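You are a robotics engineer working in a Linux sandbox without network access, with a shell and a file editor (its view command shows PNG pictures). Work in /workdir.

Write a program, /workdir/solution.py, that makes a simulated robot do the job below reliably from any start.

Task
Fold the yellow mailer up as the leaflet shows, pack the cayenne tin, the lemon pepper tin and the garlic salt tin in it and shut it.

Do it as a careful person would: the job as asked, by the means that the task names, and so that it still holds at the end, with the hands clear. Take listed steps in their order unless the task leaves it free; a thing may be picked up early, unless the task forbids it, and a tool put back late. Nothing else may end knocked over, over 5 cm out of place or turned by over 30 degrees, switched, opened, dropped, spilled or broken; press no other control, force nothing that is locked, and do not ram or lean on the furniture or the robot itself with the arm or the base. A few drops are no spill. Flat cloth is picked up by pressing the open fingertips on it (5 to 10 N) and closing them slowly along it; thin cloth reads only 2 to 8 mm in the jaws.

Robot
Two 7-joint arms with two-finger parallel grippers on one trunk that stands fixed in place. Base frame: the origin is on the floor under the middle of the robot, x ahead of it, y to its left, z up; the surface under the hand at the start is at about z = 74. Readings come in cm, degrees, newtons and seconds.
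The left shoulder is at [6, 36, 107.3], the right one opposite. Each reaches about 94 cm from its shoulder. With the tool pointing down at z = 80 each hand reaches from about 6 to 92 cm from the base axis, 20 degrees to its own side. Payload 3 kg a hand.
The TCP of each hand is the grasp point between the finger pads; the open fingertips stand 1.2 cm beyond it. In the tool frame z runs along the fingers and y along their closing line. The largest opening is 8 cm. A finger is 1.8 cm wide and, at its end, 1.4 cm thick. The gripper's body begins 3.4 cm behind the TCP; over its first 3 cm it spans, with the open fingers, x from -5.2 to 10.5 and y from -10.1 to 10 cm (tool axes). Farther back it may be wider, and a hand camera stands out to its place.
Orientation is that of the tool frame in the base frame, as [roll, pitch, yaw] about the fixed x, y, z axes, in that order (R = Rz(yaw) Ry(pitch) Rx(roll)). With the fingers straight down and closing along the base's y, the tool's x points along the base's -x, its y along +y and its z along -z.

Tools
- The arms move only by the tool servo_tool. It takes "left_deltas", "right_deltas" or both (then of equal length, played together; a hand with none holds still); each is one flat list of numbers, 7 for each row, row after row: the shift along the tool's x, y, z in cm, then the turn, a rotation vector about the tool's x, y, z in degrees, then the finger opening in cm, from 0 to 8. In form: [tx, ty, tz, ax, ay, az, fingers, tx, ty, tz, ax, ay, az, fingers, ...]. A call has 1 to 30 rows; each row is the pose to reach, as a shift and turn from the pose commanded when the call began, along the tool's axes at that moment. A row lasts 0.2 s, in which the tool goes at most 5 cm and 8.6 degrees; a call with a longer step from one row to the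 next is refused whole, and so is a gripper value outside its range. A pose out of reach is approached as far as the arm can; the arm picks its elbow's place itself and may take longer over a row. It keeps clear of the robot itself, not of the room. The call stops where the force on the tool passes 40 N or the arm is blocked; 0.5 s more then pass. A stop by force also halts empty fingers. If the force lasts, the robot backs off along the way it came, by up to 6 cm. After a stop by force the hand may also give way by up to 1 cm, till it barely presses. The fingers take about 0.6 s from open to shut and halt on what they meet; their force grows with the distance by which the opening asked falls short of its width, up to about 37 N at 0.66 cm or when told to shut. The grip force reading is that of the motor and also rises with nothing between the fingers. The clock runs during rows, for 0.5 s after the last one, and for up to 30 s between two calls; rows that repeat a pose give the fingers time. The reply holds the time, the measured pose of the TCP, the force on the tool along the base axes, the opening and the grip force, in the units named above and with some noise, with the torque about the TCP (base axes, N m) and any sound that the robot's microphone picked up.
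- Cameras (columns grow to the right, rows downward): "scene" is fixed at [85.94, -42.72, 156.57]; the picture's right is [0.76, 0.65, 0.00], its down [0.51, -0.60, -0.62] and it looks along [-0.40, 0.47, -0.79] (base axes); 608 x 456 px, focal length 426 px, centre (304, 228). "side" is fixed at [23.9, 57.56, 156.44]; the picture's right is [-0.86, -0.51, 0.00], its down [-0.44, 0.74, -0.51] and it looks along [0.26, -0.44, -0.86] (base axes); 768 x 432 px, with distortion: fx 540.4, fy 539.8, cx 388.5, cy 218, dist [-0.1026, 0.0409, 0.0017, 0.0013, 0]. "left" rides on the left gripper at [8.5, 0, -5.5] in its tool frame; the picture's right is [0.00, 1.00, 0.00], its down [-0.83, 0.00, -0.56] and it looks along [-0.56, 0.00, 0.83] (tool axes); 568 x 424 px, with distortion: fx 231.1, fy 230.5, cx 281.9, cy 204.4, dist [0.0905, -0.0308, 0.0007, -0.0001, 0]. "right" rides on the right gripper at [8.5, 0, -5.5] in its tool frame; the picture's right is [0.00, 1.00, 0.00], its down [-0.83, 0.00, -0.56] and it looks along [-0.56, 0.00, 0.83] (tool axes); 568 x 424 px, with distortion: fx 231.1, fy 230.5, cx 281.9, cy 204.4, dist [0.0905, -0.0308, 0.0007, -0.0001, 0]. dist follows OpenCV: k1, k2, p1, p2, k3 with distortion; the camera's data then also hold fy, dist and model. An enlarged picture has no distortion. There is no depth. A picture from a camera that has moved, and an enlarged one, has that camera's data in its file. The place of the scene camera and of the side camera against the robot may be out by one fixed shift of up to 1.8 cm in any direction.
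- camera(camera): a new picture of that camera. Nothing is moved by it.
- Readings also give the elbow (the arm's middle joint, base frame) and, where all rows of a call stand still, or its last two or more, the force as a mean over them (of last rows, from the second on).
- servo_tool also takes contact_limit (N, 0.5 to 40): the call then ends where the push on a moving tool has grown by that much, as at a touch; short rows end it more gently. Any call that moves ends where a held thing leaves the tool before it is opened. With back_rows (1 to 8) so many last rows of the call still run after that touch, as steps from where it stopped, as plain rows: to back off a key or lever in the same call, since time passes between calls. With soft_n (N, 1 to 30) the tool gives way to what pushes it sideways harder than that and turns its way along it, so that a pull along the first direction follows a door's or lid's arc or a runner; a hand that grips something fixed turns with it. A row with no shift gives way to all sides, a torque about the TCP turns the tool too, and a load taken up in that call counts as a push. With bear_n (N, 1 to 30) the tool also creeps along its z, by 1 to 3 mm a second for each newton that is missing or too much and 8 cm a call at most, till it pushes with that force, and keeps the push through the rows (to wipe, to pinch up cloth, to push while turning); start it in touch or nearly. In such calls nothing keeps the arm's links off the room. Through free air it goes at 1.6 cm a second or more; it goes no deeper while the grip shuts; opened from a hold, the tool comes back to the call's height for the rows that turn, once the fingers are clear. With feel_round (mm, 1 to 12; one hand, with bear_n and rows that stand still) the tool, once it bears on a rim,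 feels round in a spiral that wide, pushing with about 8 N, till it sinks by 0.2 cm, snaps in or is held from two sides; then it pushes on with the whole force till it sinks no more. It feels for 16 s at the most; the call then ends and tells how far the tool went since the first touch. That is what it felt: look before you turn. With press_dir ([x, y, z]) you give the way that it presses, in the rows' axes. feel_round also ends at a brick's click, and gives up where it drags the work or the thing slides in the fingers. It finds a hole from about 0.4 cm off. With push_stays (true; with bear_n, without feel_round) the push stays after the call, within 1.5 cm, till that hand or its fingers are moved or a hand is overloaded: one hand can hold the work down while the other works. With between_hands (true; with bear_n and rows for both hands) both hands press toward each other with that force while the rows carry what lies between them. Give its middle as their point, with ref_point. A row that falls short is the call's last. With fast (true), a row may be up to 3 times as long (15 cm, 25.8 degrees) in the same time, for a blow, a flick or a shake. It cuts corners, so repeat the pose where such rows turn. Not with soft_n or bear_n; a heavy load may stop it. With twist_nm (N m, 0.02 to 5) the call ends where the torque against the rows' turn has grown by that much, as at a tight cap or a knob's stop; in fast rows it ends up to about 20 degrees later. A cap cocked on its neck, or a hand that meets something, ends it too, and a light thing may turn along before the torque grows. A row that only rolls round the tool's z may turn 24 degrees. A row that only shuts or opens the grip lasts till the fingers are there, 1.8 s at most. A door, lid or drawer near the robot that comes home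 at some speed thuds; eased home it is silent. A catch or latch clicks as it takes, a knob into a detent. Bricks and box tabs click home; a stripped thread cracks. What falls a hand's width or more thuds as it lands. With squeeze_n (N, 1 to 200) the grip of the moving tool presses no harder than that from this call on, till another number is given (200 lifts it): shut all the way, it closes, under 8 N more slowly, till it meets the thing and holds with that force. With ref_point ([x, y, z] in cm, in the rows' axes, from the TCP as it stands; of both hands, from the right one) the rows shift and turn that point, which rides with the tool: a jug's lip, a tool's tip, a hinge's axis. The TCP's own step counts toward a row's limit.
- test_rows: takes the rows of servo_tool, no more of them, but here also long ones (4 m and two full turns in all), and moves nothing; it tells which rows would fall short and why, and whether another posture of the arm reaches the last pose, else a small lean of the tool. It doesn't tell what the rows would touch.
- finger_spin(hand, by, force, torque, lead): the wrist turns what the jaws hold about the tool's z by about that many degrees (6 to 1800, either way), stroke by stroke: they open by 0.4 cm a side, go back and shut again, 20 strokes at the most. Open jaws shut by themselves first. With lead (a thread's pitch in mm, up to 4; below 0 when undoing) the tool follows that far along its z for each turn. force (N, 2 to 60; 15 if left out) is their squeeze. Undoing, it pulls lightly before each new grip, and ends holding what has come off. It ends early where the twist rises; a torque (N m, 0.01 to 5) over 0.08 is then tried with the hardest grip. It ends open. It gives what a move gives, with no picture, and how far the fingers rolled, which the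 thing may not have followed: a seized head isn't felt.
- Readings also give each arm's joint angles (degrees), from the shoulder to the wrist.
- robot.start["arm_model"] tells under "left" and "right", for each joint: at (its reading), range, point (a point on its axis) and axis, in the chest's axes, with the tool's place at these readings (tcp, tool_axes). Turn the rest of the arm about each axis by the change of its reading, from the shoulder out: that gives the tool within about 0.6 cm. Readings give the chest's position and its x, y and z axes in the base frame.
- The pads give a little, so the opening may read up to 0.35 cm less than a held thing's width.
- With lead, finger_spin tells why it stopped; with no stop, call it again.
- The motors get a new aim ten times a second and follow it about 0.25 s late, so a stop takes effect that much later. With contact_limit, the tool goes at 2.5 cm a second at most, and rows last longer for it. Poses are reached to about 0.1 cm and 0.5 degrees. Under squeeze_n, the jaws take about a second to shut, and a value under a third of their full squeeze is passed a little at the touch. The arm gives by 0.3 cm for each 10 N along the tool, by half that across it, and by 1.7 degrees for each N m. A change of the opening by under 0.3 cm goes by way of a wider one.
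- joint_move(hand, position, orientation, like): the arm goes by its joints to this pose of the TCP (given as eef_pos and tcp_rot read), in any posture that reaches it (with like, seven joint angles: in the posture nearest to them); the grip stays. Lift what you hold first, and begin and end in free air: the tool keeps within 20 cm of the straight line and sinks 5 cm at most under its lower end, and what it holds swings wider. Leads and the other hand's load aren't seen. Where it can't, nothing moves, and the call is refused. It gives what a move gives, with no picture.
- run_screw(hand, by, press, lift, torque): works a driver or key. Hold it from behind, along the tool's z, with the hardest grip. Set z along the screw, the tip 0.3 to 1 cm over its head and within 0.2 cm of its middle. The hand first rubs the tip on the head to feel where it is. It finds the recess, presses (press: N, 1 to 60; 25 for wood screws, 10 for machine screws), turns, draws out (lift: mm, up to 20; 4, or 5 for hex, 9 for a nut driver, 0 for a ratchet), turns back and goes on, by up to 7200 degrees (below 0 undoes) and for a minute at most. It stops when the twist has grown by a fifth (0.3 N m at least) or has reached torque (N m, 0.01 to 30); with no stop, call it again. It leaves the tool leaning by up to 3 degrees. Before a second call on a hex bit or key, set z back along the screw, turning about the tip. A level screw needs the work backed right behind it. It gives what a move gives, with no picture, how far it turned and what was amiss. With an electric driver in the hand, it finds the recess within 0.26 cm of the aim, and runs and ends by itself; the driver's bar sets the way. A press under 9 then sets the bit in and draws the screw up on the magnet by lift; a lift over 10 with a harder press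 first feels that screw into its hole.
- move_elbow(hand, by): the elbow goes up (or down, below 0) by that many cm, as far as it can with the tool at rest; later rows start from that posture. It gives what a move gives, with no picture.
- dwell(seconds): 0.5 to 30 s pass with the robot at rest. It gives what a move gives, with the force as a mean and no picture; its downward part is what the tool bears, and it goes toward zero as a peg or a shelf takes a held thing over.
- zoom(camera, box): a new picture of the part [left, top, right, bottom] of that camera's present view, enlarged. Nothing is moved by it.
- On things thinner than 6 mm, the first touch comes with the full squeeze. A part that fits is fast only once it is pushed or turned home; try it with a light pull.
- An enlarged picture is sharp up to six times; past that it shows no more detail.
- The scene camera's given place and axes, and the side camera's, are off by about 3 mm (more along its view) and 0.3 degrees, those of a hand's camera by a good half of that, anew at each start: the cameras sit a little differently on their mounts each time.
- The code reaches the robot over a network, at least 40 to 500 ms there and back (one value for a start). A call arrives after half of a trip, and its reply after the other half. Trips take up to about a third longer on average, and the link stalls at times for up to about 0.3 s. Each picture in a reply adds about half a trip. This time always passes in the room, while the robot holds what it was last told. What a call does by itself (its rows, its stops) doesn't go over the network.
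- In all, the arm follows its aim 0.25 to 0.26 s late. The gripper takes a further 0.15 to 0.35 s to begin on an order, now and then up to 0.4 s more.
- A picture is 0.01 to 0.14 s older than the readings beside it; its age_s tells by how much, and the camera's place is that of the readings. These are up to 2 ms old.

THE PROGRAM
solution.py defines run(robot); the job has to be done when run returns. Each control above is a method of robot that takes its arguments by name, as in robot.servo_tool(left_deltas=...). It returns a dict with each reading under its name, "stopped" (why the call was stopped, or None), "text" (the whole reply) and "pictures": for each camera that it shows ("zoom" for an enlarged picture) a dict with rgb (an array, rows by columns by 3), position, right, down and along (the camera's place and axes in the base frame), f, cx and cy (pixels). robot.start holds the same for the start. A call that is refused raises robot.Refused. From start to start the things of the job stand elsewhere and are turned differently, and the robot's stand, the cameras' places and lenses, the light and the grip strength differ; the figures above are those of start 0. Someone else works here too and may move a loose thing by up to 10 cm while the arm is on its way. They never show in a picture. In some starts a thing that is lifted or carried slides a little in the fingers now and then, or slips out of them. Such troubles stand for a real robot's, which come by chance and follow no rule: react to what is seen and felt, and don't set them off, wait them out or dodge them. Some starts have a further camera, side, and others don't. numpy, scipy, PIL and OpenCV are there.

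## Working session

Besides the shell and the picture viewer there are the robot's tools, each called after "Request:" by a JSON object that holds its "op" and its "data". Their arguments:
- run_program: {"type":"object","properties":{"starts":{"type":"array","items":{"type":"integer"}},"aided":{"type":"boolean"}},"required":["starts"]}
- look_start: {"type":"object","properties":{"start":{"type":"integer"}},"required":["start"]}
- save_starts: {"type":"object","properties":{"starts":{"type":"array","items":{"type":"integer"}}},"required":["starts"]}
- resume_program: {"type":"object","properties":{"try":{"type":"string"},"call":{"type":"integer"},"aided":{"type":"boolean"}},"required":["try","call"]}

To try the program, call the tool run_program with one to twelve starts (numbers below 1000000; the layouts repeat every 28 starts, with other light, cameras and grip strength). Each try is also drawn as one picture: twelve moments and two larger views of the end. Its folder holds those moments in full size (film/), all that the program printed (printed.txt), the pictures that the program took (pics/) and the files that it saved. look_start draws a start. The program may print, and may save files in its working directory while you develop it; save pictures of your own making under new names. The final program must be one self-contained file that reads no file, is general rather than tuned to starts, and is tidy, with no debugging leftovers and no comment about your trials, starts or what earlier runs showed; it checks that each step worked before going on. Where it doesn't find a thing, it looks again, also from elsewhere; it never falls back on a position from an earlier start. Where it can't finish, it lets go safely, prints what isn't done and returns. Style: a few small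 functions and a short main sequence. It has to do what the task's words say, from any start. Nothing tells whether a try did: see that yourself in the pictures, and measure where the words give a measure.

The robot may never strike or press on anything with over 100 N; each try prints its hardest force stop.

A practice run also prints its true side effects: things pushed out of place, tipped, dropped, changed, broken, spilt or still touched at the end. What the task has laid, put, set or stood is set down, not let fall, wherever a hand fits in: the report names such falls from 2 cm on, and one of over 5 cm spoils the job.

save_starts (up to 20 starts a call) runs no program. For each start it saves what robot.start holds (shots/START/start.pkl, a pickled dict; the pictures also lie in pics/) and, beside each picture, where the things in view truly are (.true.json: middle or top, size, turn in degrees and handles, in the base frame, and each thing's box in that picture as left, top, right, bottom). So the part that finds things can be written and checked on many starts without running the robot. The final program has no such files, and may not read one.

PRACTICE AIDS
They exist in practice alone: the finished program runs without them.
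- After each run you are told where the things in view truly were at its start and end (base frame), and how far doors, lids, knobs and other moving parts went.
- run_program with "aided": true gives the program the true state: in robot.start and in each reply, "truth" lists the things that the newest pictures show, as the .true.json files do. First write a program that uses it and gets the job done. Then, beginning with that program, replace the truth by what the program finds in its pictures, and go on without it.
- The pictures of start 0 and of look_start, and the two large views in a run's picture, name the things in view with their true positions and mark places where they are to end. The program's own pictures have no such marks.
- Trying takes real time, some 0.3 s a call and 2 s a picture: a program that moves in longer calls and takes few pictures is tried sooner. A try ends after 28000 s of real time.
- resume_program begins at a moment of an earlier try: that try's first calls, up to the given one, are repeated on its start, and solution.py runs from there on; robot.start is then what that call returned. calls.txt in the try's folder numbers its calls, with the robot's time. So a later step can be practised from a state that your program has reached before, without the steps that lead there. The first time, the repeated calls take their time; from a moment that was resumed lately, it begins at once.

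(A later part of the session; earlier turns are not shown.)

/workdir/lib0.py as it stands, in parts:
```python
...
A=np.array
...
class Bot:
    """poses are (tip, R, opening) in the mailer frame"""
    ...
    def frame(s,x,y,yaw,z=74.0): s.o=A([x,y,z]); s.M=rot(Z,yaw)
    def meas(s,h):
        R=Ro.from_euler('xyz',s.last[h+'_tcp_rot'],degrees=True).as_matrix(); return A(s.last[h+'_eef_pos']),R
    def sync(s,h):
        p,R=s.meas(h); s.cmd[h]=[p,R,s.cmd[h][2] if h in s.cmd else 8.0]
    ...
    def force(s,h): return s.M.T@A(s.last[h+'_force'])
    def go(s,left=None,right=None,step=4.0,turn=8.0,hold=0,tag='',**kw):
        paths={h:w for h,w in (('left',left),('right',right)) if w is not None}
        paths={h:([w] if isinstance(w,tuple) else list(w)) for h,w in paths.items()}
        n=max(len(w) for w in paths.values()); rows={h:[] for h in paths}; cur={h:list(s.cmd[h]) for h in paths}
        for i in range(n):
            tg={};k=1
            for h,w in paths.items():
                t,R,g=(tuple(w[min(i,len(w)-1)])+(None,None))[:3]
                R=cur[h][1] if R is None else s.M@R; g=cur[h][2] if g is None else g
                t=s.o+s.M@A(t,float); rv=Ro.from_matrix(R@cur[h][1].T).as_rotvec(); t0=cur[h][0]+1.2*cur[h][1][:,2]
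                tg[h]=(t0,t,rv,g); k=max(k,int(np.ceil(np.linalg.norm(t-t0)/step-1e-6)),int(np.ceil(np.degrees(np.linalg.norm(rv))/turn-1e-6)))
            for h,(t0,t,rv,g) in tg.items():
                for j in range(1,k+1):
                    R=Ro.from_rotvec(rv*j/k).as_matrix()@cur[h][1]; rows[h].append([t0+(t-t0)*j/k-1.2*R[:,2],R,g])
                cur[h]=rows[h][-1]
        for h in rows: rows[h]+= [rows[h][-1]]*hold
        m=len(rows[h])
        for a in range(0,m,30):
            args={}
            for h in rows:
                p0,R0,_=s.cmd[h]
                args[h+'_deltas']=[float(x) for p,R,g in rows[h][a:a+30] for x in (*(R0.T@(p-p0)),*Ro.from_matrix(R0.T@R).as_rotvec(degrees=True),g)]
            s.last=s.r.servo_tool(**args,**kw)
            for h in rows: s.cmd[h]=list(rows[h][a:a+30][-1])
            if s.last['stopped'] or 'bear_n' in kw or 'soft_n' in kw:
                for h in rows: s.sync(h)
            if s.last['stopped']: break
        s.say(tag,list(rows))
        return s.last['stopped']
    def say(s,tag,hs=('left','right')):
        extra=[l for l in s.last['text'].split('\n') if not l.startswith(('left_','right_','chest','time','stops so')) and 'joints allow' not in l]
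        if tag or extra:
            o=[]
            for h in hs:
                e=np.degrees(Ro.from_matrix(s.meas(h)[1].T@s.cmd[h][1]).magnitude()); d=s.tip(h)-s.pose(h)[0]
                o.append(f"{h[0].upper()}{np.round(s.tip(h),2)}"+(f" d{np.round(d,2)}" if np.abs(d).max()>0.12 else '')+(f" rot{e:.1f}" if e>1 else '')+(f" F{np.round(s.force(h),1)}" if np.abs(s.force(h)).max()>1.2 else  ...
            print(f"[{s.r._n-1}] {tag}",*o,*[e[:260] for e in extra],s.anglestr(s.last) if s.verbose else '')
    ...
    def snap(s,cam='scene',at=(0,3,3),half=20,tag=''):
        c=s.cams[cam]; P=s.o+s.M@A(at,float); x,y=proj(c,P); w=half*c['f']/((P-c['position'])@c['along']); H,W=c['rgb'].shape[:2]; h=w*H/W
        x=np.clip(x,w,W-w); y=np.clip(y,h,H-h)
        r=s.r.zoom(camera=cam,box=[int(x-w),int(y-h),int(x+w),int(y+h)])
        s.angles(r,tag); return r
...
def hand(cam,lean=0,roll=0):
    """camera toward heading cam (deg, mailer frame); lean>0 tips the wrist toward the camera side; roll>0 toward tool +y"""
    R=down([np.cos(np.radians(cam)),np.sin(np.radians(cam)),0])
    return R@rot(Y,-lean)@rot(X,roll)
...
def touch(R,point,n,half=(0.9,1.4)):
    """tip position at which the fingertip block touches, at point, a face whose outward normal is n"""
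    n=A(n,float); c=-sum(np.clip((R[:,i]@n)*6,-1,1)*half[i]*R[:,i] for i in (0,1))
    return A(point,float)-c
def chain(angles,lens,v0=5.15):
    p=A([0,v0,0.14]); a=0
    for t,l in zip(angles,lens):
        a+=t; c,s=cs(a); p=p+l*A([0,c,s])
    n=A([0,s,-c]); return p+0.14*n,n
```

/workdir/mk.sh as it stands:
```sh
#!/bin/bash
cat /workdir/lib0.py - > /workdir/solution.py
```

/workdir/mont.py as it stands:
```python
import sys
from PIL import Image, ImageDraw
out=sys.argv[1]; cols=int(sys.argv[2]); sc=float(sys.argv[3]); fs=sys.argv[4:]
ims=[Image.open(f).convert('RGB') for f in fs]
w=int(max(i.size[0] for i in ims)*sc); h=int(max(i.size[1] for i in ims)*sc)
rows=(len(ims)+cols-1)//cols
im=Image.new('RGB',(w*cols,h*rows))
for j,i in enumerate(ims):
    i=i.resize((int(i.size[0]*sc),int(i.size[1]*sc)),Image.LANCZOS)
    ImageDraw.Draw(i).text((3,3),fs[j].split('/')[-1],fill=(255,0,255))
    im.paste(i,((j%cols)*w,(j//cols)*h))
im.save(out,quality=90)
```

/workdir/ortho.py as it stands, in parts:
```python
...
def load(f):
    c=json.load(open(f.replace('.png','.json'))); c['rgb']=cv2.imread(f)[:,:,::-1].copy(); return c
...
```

View /workdir/pics/a.jpg

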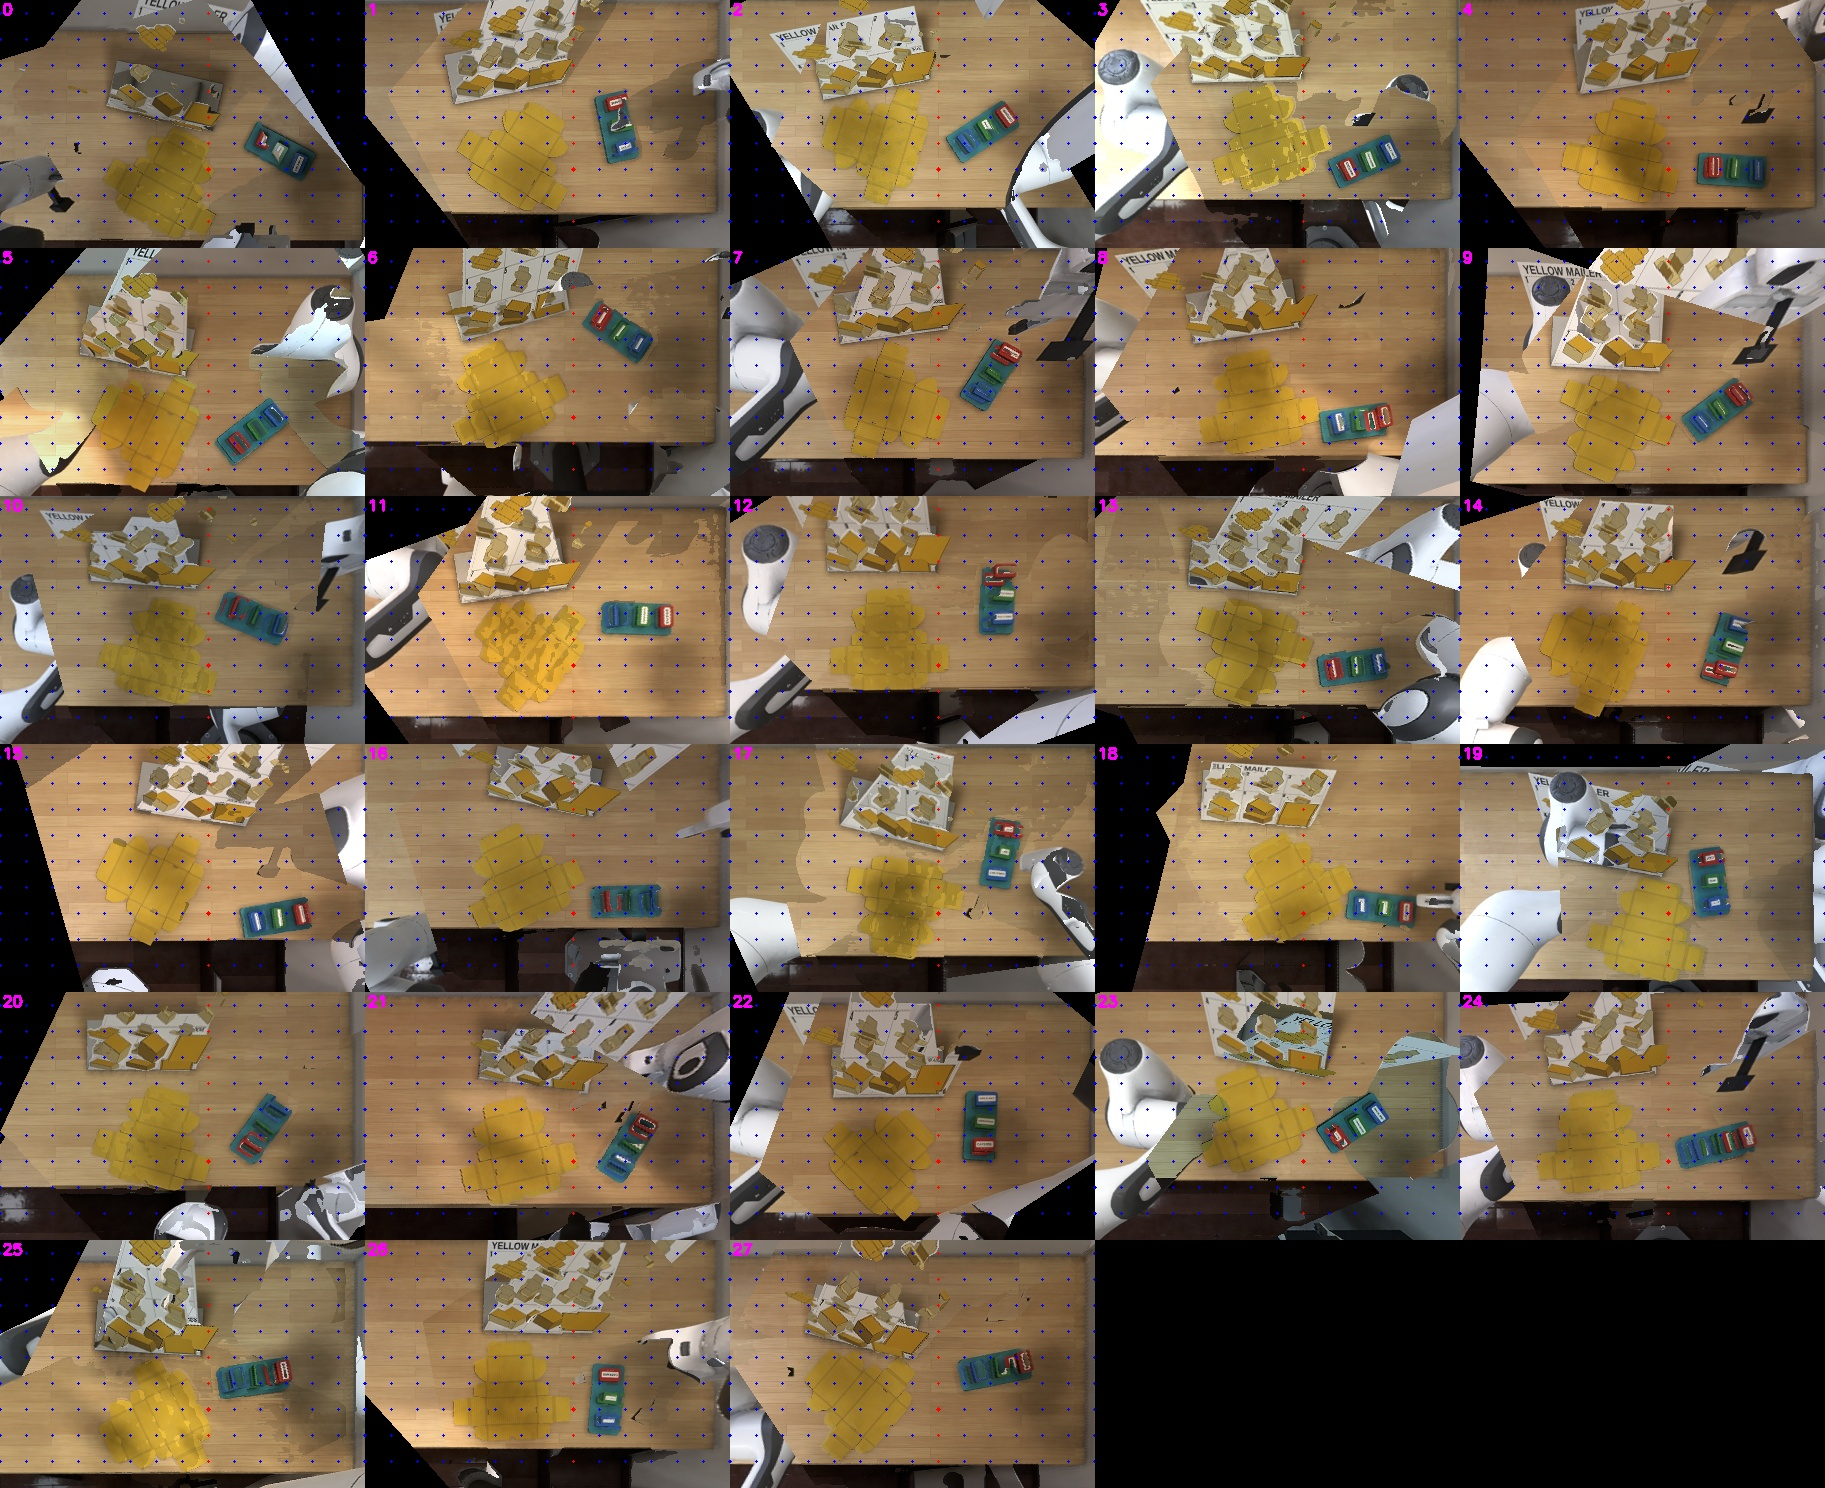

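```bash
cd /workdir; python3 mont.py pics/b.jpg 3 0.8 runs/003_start9/pics/00[3-9]_zoom.png runs/003_start9/pics/01[01]_zoom.png; cat shots/0/pics/000_scene.true.json | head -c 5000
```

```text
{"time_s": 0.0, "things": [{"name": "yellow mailer", "centre": [40.9, 18.7, 74.1], "size": [19.6, 10.3, 0.3], "yaw": -118.0, "tilt": 0, "foot_top_z": [74.0, 74.3], "box": [280, 168, 364, 215]}, {"name": "cayenne tin", "centre": [62.7, -19.7, 75.6], "size": [7.8, 4.9, 1.6], "yaw": 156.0, "tilt": 0, "foot_top_z": [74.8, 76.4], "box": [267, 323, 303, 368]}, {"name": "yellow mailer inside", "top": [41.3, 18.5, 74.3], "size": [15.2, 7.6], "yaw": -118.0}, {"name": "lemon pepper tin", "centre": [58.8, -27.3, 75.6], "size": [7.8, 4.9, 1.6], "yaw": 151.0, "tilt": 0, "foot_top_z": [74.8, 76.4], "box": [227, 338, 260, 384]}, {"name": "garlic salt tin", "centre": [54.9, -34.8, 75.6], "size": [7.8, 4.9, 1.6], "yaw": 157.0, "tilt": 0, "foot_top_z": [74.8, 76.4], "box": [182, 353, 219, 401]}, {"name": "yellow mailer leaflet", "centre": [79.9, 16.9, 87.3], "size": [42.0, 19.3, 26.5], "yaw": -103.0, "tilt": 0, "foot_top_z": [74.0, 100.5], "box": [352, 168, 586, 367]}, {"name": "yellow mailer left lid wing", "centre": [60.2, 20.9, 74.1], "handles": [[62.0, 22.2, 74.1]], "moves": "turns", "axis": [0.89, -0.47, 0.0], "pivot": [59.0, 19.0, 74.1], "now": 0.0, "shut_open": [90.0, 0.0], "box": [371, 211, 403, 238]}, {"name": "yellow mailer tuck flap", "centre": [61.8, 7.7, 74.1], "handles": [[63.4, 6.9, 74.1]], "moves": "turns", "axis": [-0.47, -0.89, 0.0], "pivot": [59.5, 9.0, 74.1], "now": -0.0, "shut_open": [90.0, 0.0], "box": [325, 241, 395, 278]}, {"name": "yellow mailer lid", "centre": [55.1, 11.3, 74.1], "moves": "turns", "axis": [-0.47, -0.89, 0.0], "pivot": [50.7, 13.6, 74.1], "now": -0.0, "shut_open":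 [90.0, 0.0], "box": [307, 211, 390, 263]}, {"name": "yellow mailer left back ear", "centre": [53.4, 25.4, 74.1], "handles": [[53.9, 27.1, 74.1]], "moves": "turns", "axis": [0.89, -0.47, 0.0], "pivot": [52.6, 23.3, 74.1], "now": 0.0, "shut_open": [90.0, 0.0], "box": [364, 190, 387, 209]}, {"name": "small teal board", "centre": [58.8, -27.3, 74.4], "size": [12.0, 26.0, 0.8], "yaw": 153.0, "tilt": 0, "foot_top_z": [74.0, 74.8], "box": [173, 316, 315, 417]}, {"name": "yellow mailer back wall", "centre": [48.1, 15.0, 74.1], "moves": "turns", "axis": [-0.47, -0.89, 0.0], "pivot": [45.5, 16.3, 74.1], "now": -0.0, "shut_open": [90.0, 0.0], "box": [295, 194, 374, 232]}, {"name": "yellow mailer left outer wall", "centre": [46.9, 30.1, 74.1], "moves": "turns", "axis": [0.89, -0.47, 0.0], "pivot": [45.5, 27.4, 74.1], "now": -0.0, "shut_open": [90.0, 0.0], "box": [348, 162, 385, 194]}, {"name": "yellow mailer left wall top", "centre": [48.4, 33.0, 74.1], "moves": "turns", "axis": [0.89, -0.47, 0.0], "pivot": [48.2, 32.7, 74.1], "now": -0.0, "shut_open": [90.0, 0.0], "box": [368, 163, 386, 187]}, {"name": "yellow mailer left inner wall", "centre": [49.9, 35.8, 74.1], "handles": [[50.9, 37.7, 74.1]], "moves": "turns", "axis": [0.89, -0.47, 0.0], "pivot": [48.5, 33.3, 74.1], "now": -0.0, "shut_open": [90.0, 0.0], "box": [369, 158, 404, 186]}, {"name": "yellow mailer right lid wing", "centre": [50.1, 1.7, 74.1], "handles": [[50.0, -0.6, 74.1]], "moves": "turns", "axis": [-0.89, 0.47, 0.0], "pivot": [50.9, 3.6, 74.1], "now": 0.0, "shut_open": [90.0, 0.0], "box": [294, 231, 321, 261]}]}
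```

View /workdir/pics/b.jpg

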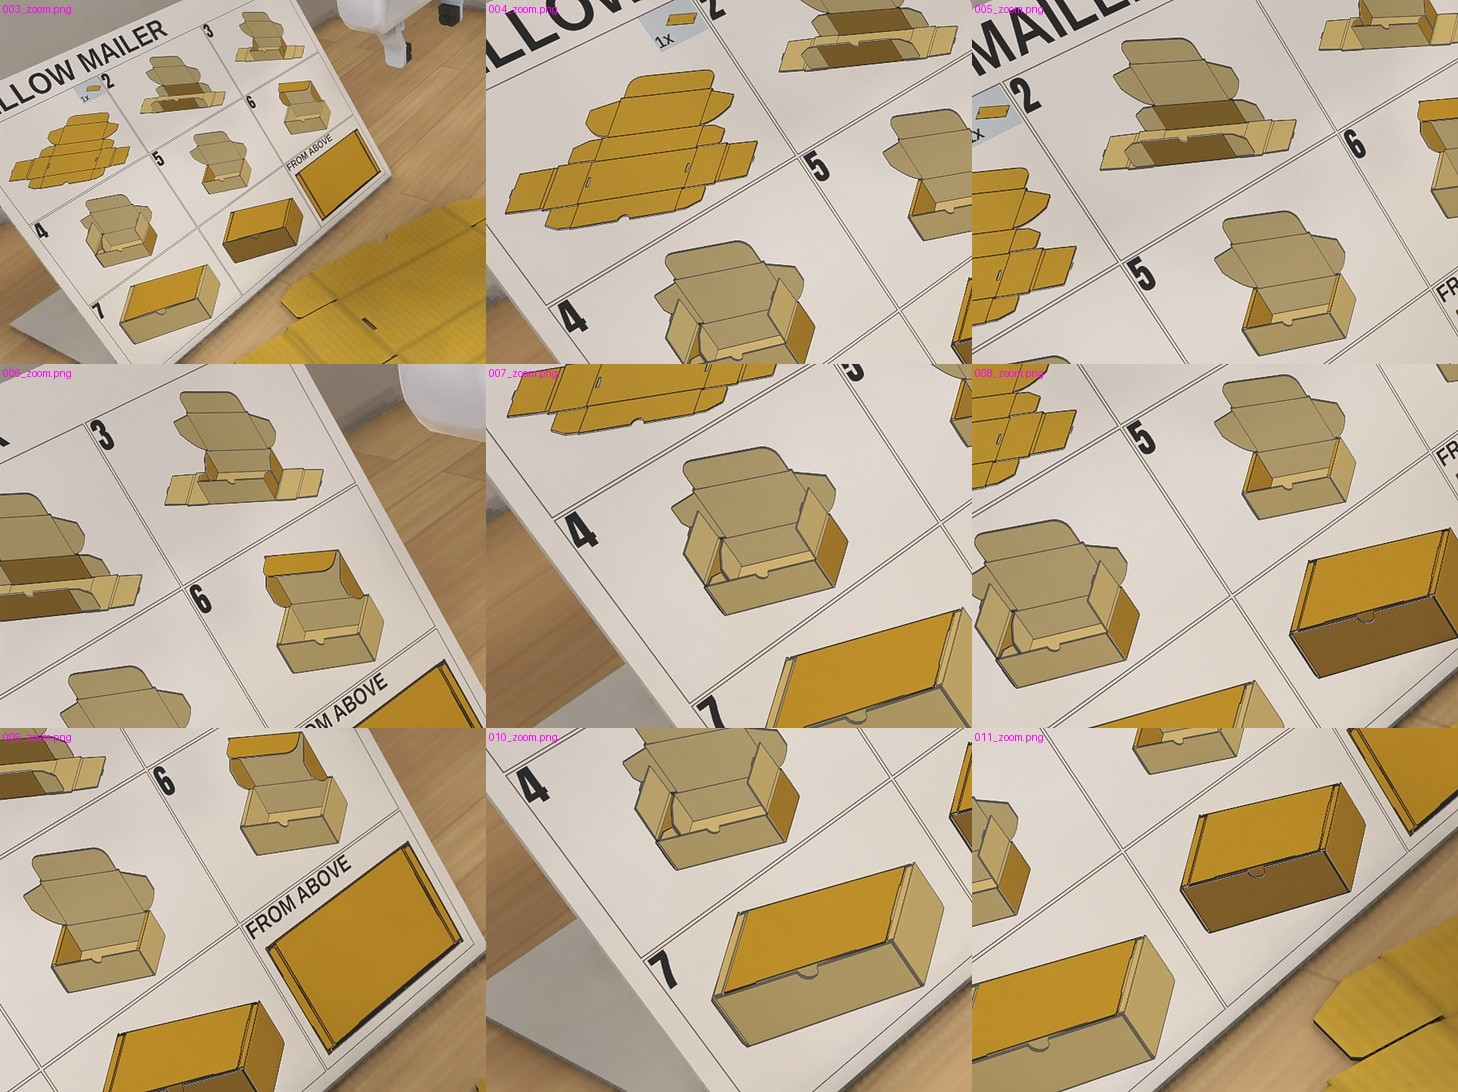

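```bash
cd /workdir; ls runs/00[4-9]_start12/pics/*zoom.png runs/01*/pics/*zoom.png | tr '\n' ' '; python3 mont.py pics/b.jpg 3 0.7 $(ls runs/00[5-9]_start12/pics/*zoom.png runs/01[0-2]*/pics/*zoom.png | awk 'NR%3==0' | head -12); python3 -c "
import pickle
s=pickle.load(open('shots/0/start.pkl','rb')); print(s.keys()); print(s['arm_model'])"
```

```text
runs/004_start12/pics/003_zoom.png runs/004_start12/pics/004_zoom.png runs/004_start12/pics/005_zoom.png runs/004_start12/pics/006_zoom.png runs/004_start12/pics/007_zoom.png runs/004_start12/pics/008_zoom.png runs/004_start12/pics/009_zoom.png runs/004_start12/pics/010_zoom.png runs/004_start12/pics/011_zoom.png runs/005_start12/pics/011_zoom.png runs/005_start12/pics/012_zoom.png runs/006_start12/pics/005_zoom.png runs/006_start12/pics/006_zoom.png runs/006_start12/pics/017_zoom.png runs/006_start12/pics/018_zoom.png runs/007_start12/pics/006_zoom.png runs/007_start12/pics/018_zoom.png runs/007_start12/pics/019_zoom.png runs/008_start12/pics/008_zoom.png runs/008_start12/pics/018_zoom.png runs/009_start12/pics/005_zoom.png runs/009_start12/pics/034_zoom.png runs/010_start12/pics/005_zoom.png runs/010_start12/pics/025_zoom.png runs/011_start12/pics/005_zoom.png runs/011_start12/pics/014_zoom.png runs/011_start12/pics/034_zoom.png runs/012_start12/pics/005_zoom.png runs/012_start12/pics/015_zoom.png runs/012_start12/pics/035_zoom.png runs/014_start14/pics/007_zoom.png runs/014_start14/pics/018_zoom.png runs/014_start14/pics/019_zoom.png runs/014_start14/pics/021_zoom.png runs/014_start14/pics/024_zoom.png runs/014_start14/pics/027_zoom.png runs/014_start14/pics/031_zoom.png runs/015_start14/pics/003_zoom.png dict_keys(['stopped', 'text', 'time', 'left_eef_pos', 'left_tcp_rot', 'left_force', 'left_moment', 'left_grip_width',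 'left_finger_force', 'left_joint angles', 'left_elbow', 'right_eef_pos', 'right_tcp_rot', 'right_force', 'right_moment', 'right_grip_width', 'right_finger_force', 'right_joint angles', 'right_elbow', 'chest position', 'chest axes', 'pictures', 'arm_model'])
{'left': {'at': [10.93, 17.59, 4.82, 108.88, -1.81, 53.59, 16.62], 'range': [[-164.0, 164.0], [-99.0, 99.0], [-164.0, 164.0], [6.0, 174.0], [-164.0, 164.0], [-33.0, 179.0], [-209.0, 119.0]], 'point': [[6.0, 36.0, 0.0], [6.0, 36.0, 0.0], [15.38, 34.19, 30.12], [22.94, 32.02, 27.64], [57.32, 22.05, 11.48], [57.32, 22.05, 11.48], [65.76, 19.53, 0.78]], 'axis': [[0.0, 0.0, -1.0], [0.1896, 0.9819, 0.0], [-0.2968, 0.0573, -0.9532], [0.2676, 0.9632, -0.0254], [-0.7713, 0.2299, 0.5935], [0.2857, 0.9583, 0.0], [-0.0001, 0.0, 1.0]], 'slides': [False, False, False, False, False, False, False], 'tcp': [65.76, 19.53, -9.22], 'tool_axes': [[-1.0, -0.0004, -0.0001], [-0.0004, 1.0, 0.0], [0.0001, 0.0, -1.0]]}, 'right': {'at': [6.32, -16.12, 7.45, 146.13, 2.7, 49.89, 11.71], 'range': [[-164.0, 164.0], [-99.0, 99.0], [-164.0, 164.0], [6.0, 174.0], [-164.0, 164.0], [-33.0, 179.0], [-209.0, 119.0]], 'point': [[6.0, -36.0, 0.0], [6.0, -36.0, 0.0], [-2.72, -36.97, 30.36], [4.97, -35.04, 32.63], [38.85, -27.61, 14.19], [38.85, -27.61, 14.19], [47.46, -25.82, 3.49]], 'axis': [[0.0, 0.0, 1.0], [-0.11, 0.9939, 0.0], [-0.276, -0.0306, 0.9607], [-0.2328, 0.9719, -0.036], [0.7489, 0.1556, -0.6442], [-0.2033, 0.9791, 0.0], [0.0, 0.0, -1.0]], 'slides': [False, False, False, False, False, False, False], 'tcp': [47.46, -25.82, -6.51], 'tool_axes': [[-1.0, -0.0004, 0.0], [-0.0004, 1.0, 0.0], [0.0, 0.0, -1.0]]}}
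```

View /workdir/pics/b.jpg

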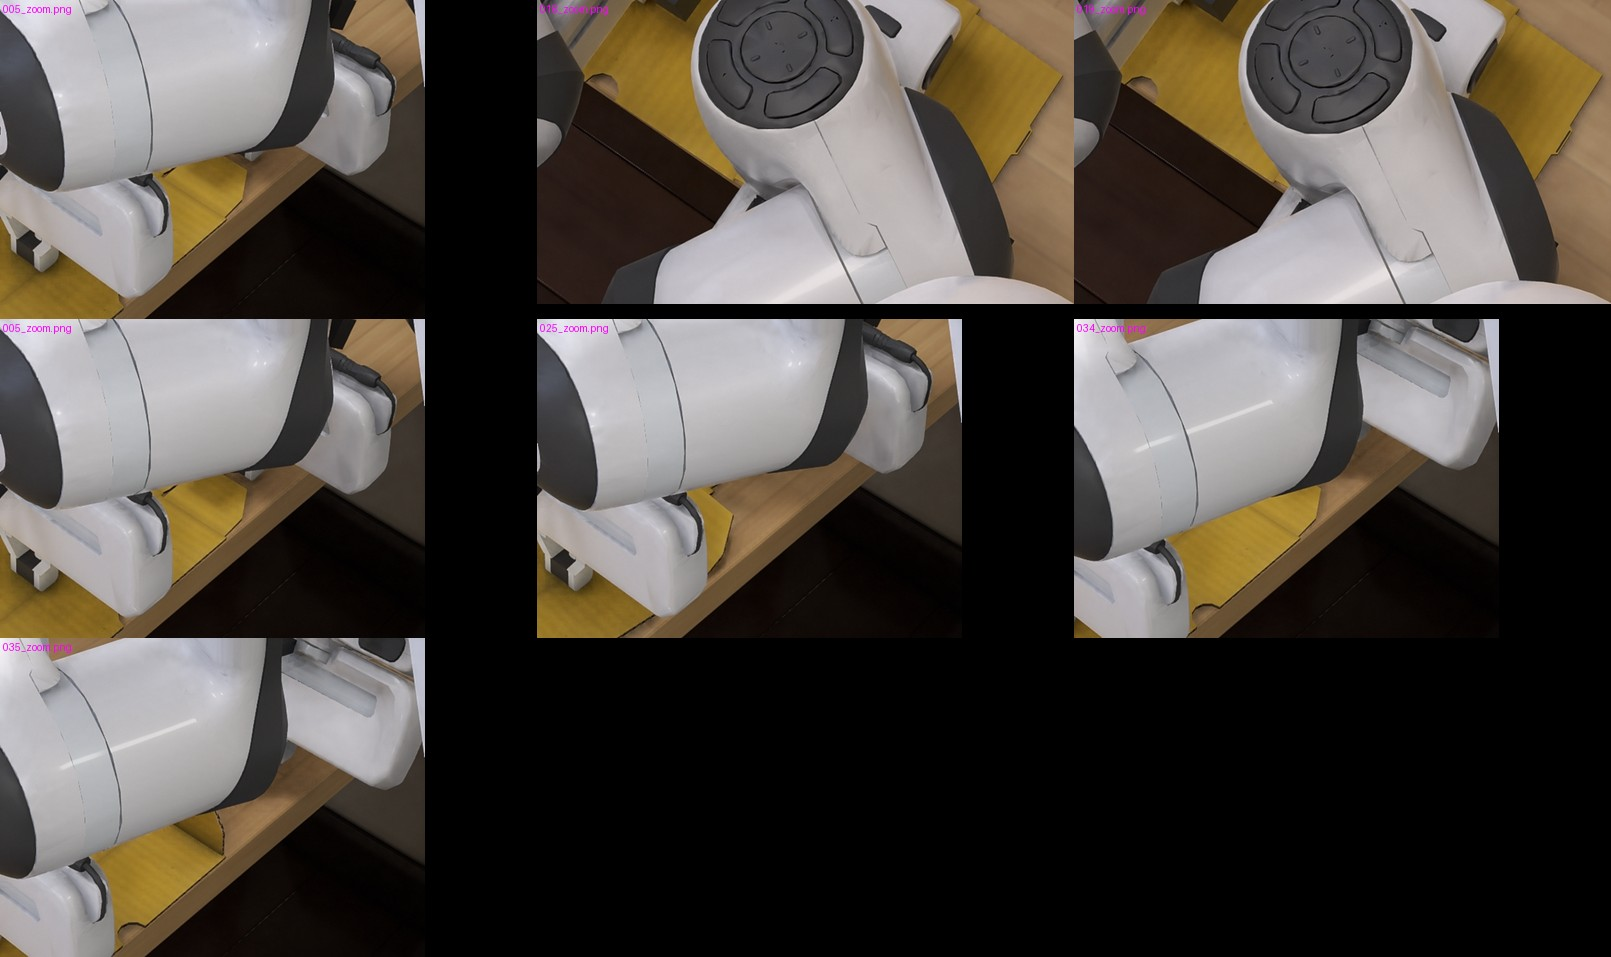

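```bash
cd /workdir; cat > tab.py <<'E'
import json,glob,numpy as np
def things(i):
    th={}
    for f in glob.glob(f'shots/{i}/pics/*.true.json'):
        for t in json.load(open(f))['things']: th[t['name']]=t
    return th
if __name__=='__main__':
  for i in range(28):
    th=things(i); m=th['yellow mailer']; l=th['yellow mailer leaflet']; b=th['small teal board']
    def corners(t):
        a=np.radians(t['yaw']); e=np.exp(1j*a); c=t['centre'][0]+1j*t['centre'][1]
        return np.array([c+e*(sx*t['size'][0]/2+1j*sy*t['size'][1]/2) for sx in(-1,1) for sy in (-1,1)])
    lc=corners(l); lc=lc[np.argsort(lc.real)[:2]]; lc=lc[np.argsort(lc.imag)]; bc=corners(b); bm=bc[np.argmax(bc.imag)]
    print(i,'M',m['centre'][:2],m['yaw'],'| leaflet front',np.round(lc,0),'| board left corner',np.round(bm,0), 'dR %.0f'%np.hypot(m['centre'][0]-6,m['centre'][1]+36))
E
python3 tab.py; cat runs/012_start12/solution.py | sed -n '/^def run/,$p'; cat runs/012_start12/printed.txt | cut -c1-220 | head -60
```

```text
0 M [40.9, 18.7] -118.0 | leaflet front [66. -1.j 75.+40.j] | board left corner (59-13j) dR 65
def run(robot):
    b=Bot(robot); b.frame(50.3,18.9,-89)
    RL=down([-1,0,0]); RR=down([-1,0,0])
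    b.go(left=((-7,-4,10),RL,0),right=((20,-7.5,10),RR,0))
    b.go(left=((-7,-4,0.8),),right=((16,-7.5,1),))
    b.go(left=((-7,-4,-0.3),),right=((16,-7.5,-0.02),),step=0.3)
    b.snap(at=(12,-6,2),half=15)
    b.say=lambda tag,hs=0: tag and print(tag,np.round(b.tip('right'),2),np.round(b.force('right'),1),[t['now'] for t in b.last['truth'] if 'right front ear' in t['name']],b.last['stopped'])
    c=9.5;r=4.5
    b.go(right=((14.9,-7.5,0),),step=0.4,hold=2,tag='push')
    b.go(right=[((c+0.9+r*np.cos(a),-7.5,0.05+r*np.sin(a)),rot(Y,max(0,np.degrees(a)-40)*0)@RR) for a in np.radians(np.arange(0,61,5))],step=0.5,tag='arc')
    R=rot(Y,40)@RR
    def P(a,r=3.6):
        d=A([np.cos(np.radians(a)),0,np.sin(np.radians(a))]); n=A([d[2],0,-d[0]])
        corner=-np.sign(R[:,0]@n)*0.9*R[:,0]
        return (A([c,-7.5,0.14])+r*d+0.14*n-corner,R)
    b.go(right=[((15,-7.5,3.5),),((17,-7.5,2),R),((15,-7.5,1.0),R)],step=1,tag='  back')
    b.go(right=P(45),step=0.6,tag='in')
    for a in (60,90,105,120,135,150,165):
        b.go(right=[P(x) for x in np.arange(45,a+1,7.5)],step=0.7,hold=5,tag='fold %d'%a)
        if a==90: b.snap(at=(12,-6,2),half=15)
        b.go(right=[P(x) for x in np.arange(a,44,-15)]+[((15,-7.5,1.2),R)],step=1.5,hold=2,tag='   back')
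    b.dwell(5)
    b.snap(at=(12,-6,2),half=15)
    robot.camera(camera='right')
[2]  t=3.3 L tip[-7.05 -4.04  9.99] cmd[-7. -4. 10.] F[-0.1 -0.2 -0.2] g0.0 R tip[20.03 -7.47 10.15] cmd[20.  -7.5 10. ] F[-0.3 -0.4 -0.2] g0.01
[3]  t=4.5 L tip[-6.98 -3.94  0.71] cmd[-7.  -4.   0.8] F[ 0.6 -1.1 -0.7] g0.0 R tip[16.06 -7.42  0.95] cmd[16.  -7.5  1. ] F[0.1 0.1 0.3] g0.01
[4]  t=5.9 L tip[-7.02 -3.93  0.32] cmd[-7.  -4.  -0.3] F[-0.2 -3.6 14.6] g0.0 R tip[16.01 -7.49  0.03] cmd[16.   -7.5  -0.02] F[0.1 0.3 1.3] g0.01
   [5]  M[50.3, 18.9, 74.1],-89.0,0
push [15.11 -7.52  0.02] [ 7.3 -1.6  4.3] [-0.0] None
arc [12.83 -7.48  4.23] [ 5.3 -3.3  6.2] [60.0] None
  back [15.   -7.55  1.  ] [-0.2 -0.1  0.5] [26.6] None
in [12.87 -7.54  2.04] [ 1.2 -0.8 -0.5] [45.9] None
fold 60 [12.09 -7.55  2.62] [ 0.9 -0.2  0. ] [59.9] None
   back [15.04 -7.51  1.24] [0.  0.4 0. ] [30.0] None
fold 90 [10.38 -7.53  3.2 ] [ 0.7  0.6 -0.2] [89.0] None
   [13]  M[50.4, 18.9, 74.1],-89.0,0 rfe=89
   back [15.04 -7.53  1.15] [ 0.5 -0.2 -0.4] [45.7] None
fold 105 [ 9.51 -7.53  3.11] [ 1.8 -0.1  1.2] [103.4] None
   back [14.98 -7.6   1.2 ] [-0.3  0.7  1.2] [53.9] None
fold 120 [ 8.6  -7.5   2.81] [0.3 0.9 0.1] [118.4] None
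   back [15.   -7.56  1.24] [ 0.4 -0.3  0.1] [62.5] None
fold 135 [ 7.79 -7.53  2.25] [-0.1  0.6  0.8] [134.4] None
   back [15.02 -7.53  1.16] [ 0.4 -0.3 -0.2] [71.8] None
fold 150 [ 5.85 -7.56  2.68] [0.9 0.6 1.5] [149.3] None
   back [14.96 -7.55  1.16] [-0.  -0.4  0.7] [82.0] None
fold 165 [ 5.43 -7.52  1.81] [0.  0.4 0.3] [165.0] None
   back [14.97 -7.55  1.2 ] [ 0.1  0.5 -0.3] [91.0] None
dwell [14.97 -7.54  1.21] [ 0.1 -0.3  0.5] [91.0] None
   [26]  M[50.4, 18.9, 74.1],-89.0,0 rfe=91Traceback (most recent call last):
  File "/workdir/tab.py", line 9, in <module>
    th=things(i); m=th['yellow mailer']; l=th['yellow mailer leaflet']; b=th['small teal board']
                                           ~~^^^^^^^^^^^^^^^^^^^^^^^^^
KeyError: 'yellow mailer leaflet'
```

```bash
cd /workdir; sed -i "s/l=th\['yellow mailer leaflet'\]/l=th.get('yellow mailer leaflet',dict(yaw=0,centre=[0,0],size=[0,0]))/; s/b=th\['small teal board'\]/b=th.get('small teal board',dict(yaw=0,centre=[0,0],size=[0,0]))/" tab.py; python3 tab.py
```

```text
0 M [40.9, 18.7] -118.0 | leaflet front [66. -1.j 75.+40.j] | board left corner (59-13j) dR 65
1 M [50.5, 23.8] -121.0 | leaflet front [0.+0.j 0.+0.j] | board left corner (78-7j) dR 75
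2 M [58.0, 17.5] -17.0 | leaflet front [83. +3.j 75.+44.j] | board left corner (61-3j) dR 75
3 M [56.6, 11.5] -73.0 | leaflet front [0.+0.j 0.+0.j] | board left corner (54-10j) dR 69
4 M [49.7, 20.1] -104.0 | leaflet front [0.+0.j 0.+0.j] | board left corner 0j dR 71
5 M [43.6, 19.5] -26.0 | leaflet front [65. +9.j 73.+51.j] | board left corner (41-1j) dR 67
6 M [52.0, 25.0] -64.0 | leaflet front [0.+0.j 0.+0.j] | board left corner 0j dR 76
7 M [56.7, 24.2] 163.0 | leaflet front [0.+0.j 0.+0.j] | board left corner (58-6j) dR 79
8 M [47.9, 16.0] -79.0 | leaflet front [83. +0.j 77.+42.j] | board left corner 0j dR 67
9 M [51.6, 18.2] 68.0 | leaflet front [67. +2.j 69.+44.j] | board left corner (49-6j) dR 71
10 M [48.5, 20.6] -105.0 | leaflet front [79. +5.j 82.+47.j] | board left corner (67-1j) dR 71
11 M [51.6, 11.5] -37.0 | leaflet front [78. +1.j 73.+43.j] | board left corner (61-11j) dR 66
12 M [50.3, 18.9] -89.0 | leaflet front [0.+0.j 0.+0.j] | board left corner (60-15j) dR 71
13 M [61.4, 17.6] 72.0 | leaflet front [0.+0.j 0.+0.j] | board left corner (54-7j) dR 77
14 M [52.2, 21.9] -23.0 | leaflet front [0.+0.j 0.+0.j] | board left corner 0j dR 74
15 M [59.5, 17.7] -27.0 | leaflet front [0.+0.j 0.+0.j] | board left corner (52-11j) dR 76
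16 M [57.3, 19.4] -66.0 | leaflet front [0.+0.j 0.+0.j] | board left corner (60-5j) dR 76
17 M [60.6, 14.9] 81.0 | leaflet front [0.+0.j 0.+0.j] | board left corner 0j dR 75
18 M [54.1, 3.0] -62.0 | leaflet front [0.+0.j 0.+0.j] | board left corner (47-15j) dR 62
19 M [36.8, 10.3] -103.0 | leaflet front [64. +4.j 72.+45.j] | board left corner (74-6j) dR 56
20 M [50.7, 22.7] -105.0 | leaflet front [0.+0.j 0.+0.j] | board left corner (54-7j) dR 74
21 M [48.4, 20.4] -77.0 | leaflet front [0.+0.j 0.+0.j] | board left corner (48-9j) dR 71
22 M [45.4, 24.1] -136.0 | leaflet front [0.+0.j 0.+0.j] | board left corner (50-10j) dR 72
23 M [61.5, 17.0] -69.0 | leaflet front [0.+0.j 0.+0.j] | board left corner (64-5j) dR 77
24 M [49.1, 26.3] -85.0 | leaflet front [0.+0.j 0.+0.j] | board left corner (57-3j) dR 76
25 M [46.4, 14.6] 26.0 | leaflet front [68. +2.j 71.+44.j] | board left corner (64-2j) dR 65
26 M [49.0, 23.0] -88.0 | leaflet front [0.+0.j 0.+0.j] | board left corner (41-6j) dR 73
27 M [50.4, 28.4] -40.0 | leaflet front [69.+12.j 79.+53.j] | board left corner (69-5j) dR 78
```

```bash
cd /workdir; python3 - <<'E'
s=open('lib0.py').read()
s=s.replace("""            if s.last['stopped'] or 'bear_n' in kw or 'soft_n' in kw:
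                for h in rows: s.sync(h)
            if s.last['stopped']: break
""","""            off=max(np.linalg.norm(s.meas(h)[0]-s.cmd[h][0])+np.degrees(Ro.from_matrix(s.meas(h)[1].T@s.cmd[h][1]).magnitude())/5 for h in rows)
            if off>2.5 and not s.last['stopped']: s.last['stopped']='short'
            if s.last['stopped'] or 'bear_n' in kw or 'soft_n' in kw:
                for h in (s.cmd if s.last['stopped'] else rows): s.sync(h)
            if s.last['stopped']: break
""")
s=s.replace("and 'joints allow' not in l]","and ('joints allow' not in l or s.last['stopped'])]")
open('lib0.py','w').write(s)
E
./mk.sh <<'E'
def run(robot):
    b=Bot(robot); b.frame(52.2,21.93,-22.7); b.verbose=True
    RL=hand(90); RR=hand(-90,15)
    b.go(left=((0,29,12),RL,0),right=((0,-6,15),RR,6),tag='above')
    b.go(left=((0,29,1),),right=((0,-2.5,1.2),))
    b.snap(cam='side',at=(0,12,5),half=25)
    b.go(left=((0,28,-0.02),),right=((0,-2.5,-0.1),),step=0.3,tag='press')
    for v in (27.2,26.9,26.6,26,25,24,22):
        if b.go(left=((0,v,0.0),),step=0.4,hold=2,tag='push %g'%v): break
    b.snap(cam='side',at=(0,12,5),half=25)
    b.snap(cam='scene',at=(0,12,5),half=25)
E
```

```text
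(no output)
```

Request:
{"op": "run_program", "data": {"starts": [14], "aided": true}}

```text
start 14: the program ran to its end; ended at 14 s after 11 calls; force stops 1, the hardest at 40 N; side effects: fry mailer is still touched; picture: runs/016_start14/film.png
truly, at the start (base frame, cm): yellow mailer middle [52.2, 21.9, 74.1], turned -23.0 degrees; cayenne tin middle [47.2, -18.7, 75.6], turned -105.0 degrees; yellow mailer inside top [52.4, 22.3, 74.3], turned -23.0 degrees; lemon pepper tin middle [55.3, -21.3, 75.6], turned -110.0 degrees; garlic salt tin middle [63.4, -24.0, 75.6], turned -104.0 degrees; yellow mailer back wall middle [55.3, 29.4, 74.1], turned to -0.0 degrees (shut 90.0, open 0.0); yellow mailer right back ear middle [66.1, 24.7, 74.1], turned to 0.0 degrees (shut 90.0, open 0.0); yellow mailer right lid wing middle [68.4, 32.6, 74.1], turned to 0.0 degrees (shut 90.0, open 0.0); yellow mailer lid middle [58.4, 36.7, 74.1], turned to -0.0 degrees (shut 90.0, open 0.0); yellow mailer right outer wall middle [64.0, 17.0, 74.1], turned to -0.0 degrees (shut 90.0, open 0.0); yellow mailer right wall top middle [67.0, 15.7, 74.1], turned to -0.0 degrees (shut 90.0, open 0.0); yellow mailer tuck flap middle [61.3, 43.7, 74.1], turned to -0.0 degrees (shut 90.0, open 0.0); yellow mailer right inner wall middle [70.0, 14.5, 74.1], turned to -0.0 degrees (shut 90.0, open 0.0); yellow mailer left back ear middle [44.4, 33.8, 74.1], turned to 0.0 degrees (shut 90.0, open 0.0); yellow mailer left lid wing middle [48.4, 40.9, 74.1], turned to 0.0 degrees (shut 90.0, open 0.0); yellow mailer front wall middle [49.1, 14.5, 74.1], turned to 0.0 degrees (shut 90.0, open 0.0)
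truly, at the end (base frame, cm): yellow mailer middle [51.7, 20.7, 74.2], turned -23.0 degrees; cayenne tin middle [47.2, -18.7, 75.6], turned -105.0 degrees; yellow mailer inside top [51.9, 21.1, 74.3], turned -23.0 degrees; lemon pepper tin middle [55.3, -21.3, 75.6], turned -110.0 degrees; yellow mailer tuck flap middle [60.8, 42.5, 74.2], turned to 0.0 degrees (shut 90.0, open 0.0); yellow mailer front wall middle [48.6, 13.3, 74.2], turned to 0.4 degrees (shut 90.0, open 0.0); yellow mailer back wall middle [54.8, 28.2, 74.2], turned to -0.0 degrees (shut 90.0, open 0.0); yellow mailer lid middle [57.9, 35.5, 74.2], turned to 0.0 degrees (shut 90.0, open 0.0); yellow mailer right outer wall middle [63.5, 15.8, 74.2], turned to 0.1 degrees (shut 90.0, open 0.0); yellow mailer left outer wall middle [39.9, 25.6, 74.2], turned to 0.1 degrees (shut 90.0, open 0.0); yellow mailer right front ear middle [59.5, 8.8, 74.2], turned to 0.0 degrees (shut 90.0, open 0.0); yellow mailer left front ear middle [37.8, 17.9, 74.2], turned to 0.2 degrees (shut 90.0, open 0.0); yellow mailer right back ear middle [65.6, 23.5, 74.2], turned to 0.0 degrees (shut 90.0, open 0.0); yellow mailer left back ear middle [43.9, 32.6, 74.2], turned to 0.3 degrees (shut 90.0, open 0.0); yellow mailer left lid wing middle [47.9, 39.7, 74.2], turned to 0.1 degrees (shut 90.0, open 0.0); yellow mailer right lid wing middle [67.9, 31.4, 74.2], turned to 0.0 degrees (shut 90.0, open 0.0)
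truly, parts that move: yellow mailer back wall turns from 90 (shut) to 0 (open) degrees: -0 at the start, -0 to 0.1 on the way, -0 at the end; yellow mailer right back ear turns from 90 (shut) to 0 (open) degrees: 0 at the start, 0 to 0 on the way, 0 at the end; yellow mailer right lid wing turns from 90 (shut) to 0 (open) degrees: 0 at the start, 0 to 0 on the way, 0 at the end; yellow mailer lid turns from 90 (shut) to 0 (open) degrees: -0 at the start, -0 to 0.4 on the way, 0 at the end; yellow mailer right outer wall turns from 90 (shut) to 0 (open) degrees: -0 at the start, -0 to 0.6 on the way, 0.1 at the end; yellow mailer right wall top turns from 90 (shut) to 0 (open) degrees: -0 at the start, -0 to -0 on the way, -0 at the end; yellow mailer tuck flap turns from 90 (shut) to 0 (open) degrees: -0 at the start, -0 to -0 on the way, 0 at the end; yellow mailer right inner wall turns from 90 (shut) to 0 (open) degrees: -0 at the start, -0 to -0 on the way, -0 at the end
[1] above L[-0.01 29.03 12.03] R[-0.05 -5.97 15.02] M52.2,21.9,-22.7
   [3]  M52.2,21.9,-22.7
[4] press L[-0.08 27.98  0.04] R[-0.02 -2.46  0.53] d[-0.02  0.04  0.63] F[-0.2 -2.4 10.5] M52.2,22.0,-22.5
[5] push 27.2 L[-0.03 27.21  0.15] d[-0.03  0.01  0.15] F[-0.9  2.3 -0.3] M52.2,22.0,-22.5
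[6] push 26.9 L[-0.06 27.17  0.25] d[-0.06  0.27  0.25] F[-0.4  9.8  0.3] M52.2,21.9,-22.5
[7] push 26.6 L[-0.08 27.06  0.22] d[-0.08  0.46  0.22] F[-0.7 11.5  0.2] M52.2,21.8,-22.5
[8] push 26 L[-0.09 26.62  0.23] d[-0.09  0.62  0.23] F[-0.6 13.2  0.2] M52.0,21.4,-22.6 row=1
[9] push 25 L[-0.12 26.31  0.14] left joints allow a turn about the tool's z of: [120.0, -280.0] stopped in row 2 (right hand): the force on the tool passed its limit at 40 N (the readings are from after the stop); the commanded pose is now the measured one M51.7,20.7,-22.8
   [10]  M51.7,20.7,-22.8
   [11]  M51.7,20.7,-22.8
```

```bash
cd /workdir; ./mk.sh <<'E'
def run(robot):
    b=Bot(robot); b.frame(52.2,21.93,-22.7); b.verbose=True
    RL=hand(90); RR=hand(-90,18)
    b.go(left=((0,29,12),RL,0),right=((0,-6,15),RR,6),tag='above')
    b.go(left=((0,28,1),),right=((0,-3.5,1.2),))
    b.snap(cam='side',at=(0,12,5),half=25)
    b.go(left=((0,27.7,-0.02),),right=((0,-3.5,-0.1),),step=0.3,tag='press')
    b.go(left=((0,27.0,-0.03),),step=0.25,hold=2,tag='push')
    def end(s):
        p,n=chain(A([30,25,17])*s,[5.9,9.96,5.15]); return p-0.14*n+A([0,0.9,-0.15])
    b.go(left=[(end(s),) for s in np.arange(0.02,0.3,0.02)],step=0.5,tag='arc')
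    b.go(left=[(end(s),) for s in np.arange(0.3,1.16,0.05)],step=1,tag='arc')
    b.snap(cam='side',at=(0,10,8),half=25)
    R=hand(90,60)
    def on(angles,lens,R):
        p,n=chain(angles,lens); return (touch(R,p,n),R)
    b.go(left=on([36,29,15],[5.9,9.96,3],R),step=1,tag='lean')
    b.go(left=on([50,30],[5.9,8],R),step=1,tag='lid')
    b.go(left=on([65,28],[5.9,4],R),step=1,tag='lid')
    b.snap(cam='scene',at=(0,10,8),half=25)
    b.go(left=on([85],[4.5],hand(90,42)),step=1,tag='wall')
    b.snap(cam='side',at=(0,10,8),half=25)
    for a in range(95,156,10):
        if b.go(left=on([a],[4.5],hand(90,42 if a<125 else 30)),step=1,tag='wall %d'%a): break
        if np.abs(b.force('left')).max()>10: break
    b.snap(cam='side',at=(0,5,8),half=25)
    b.snap(cam='scene',at=(0,5,8),half=25)
    b.go(left=[on([x],[4.5],hand(90,42)) for x in np.arange(a,55,-10)],step=1,tag='back')
E
```

```text
(no output)
```

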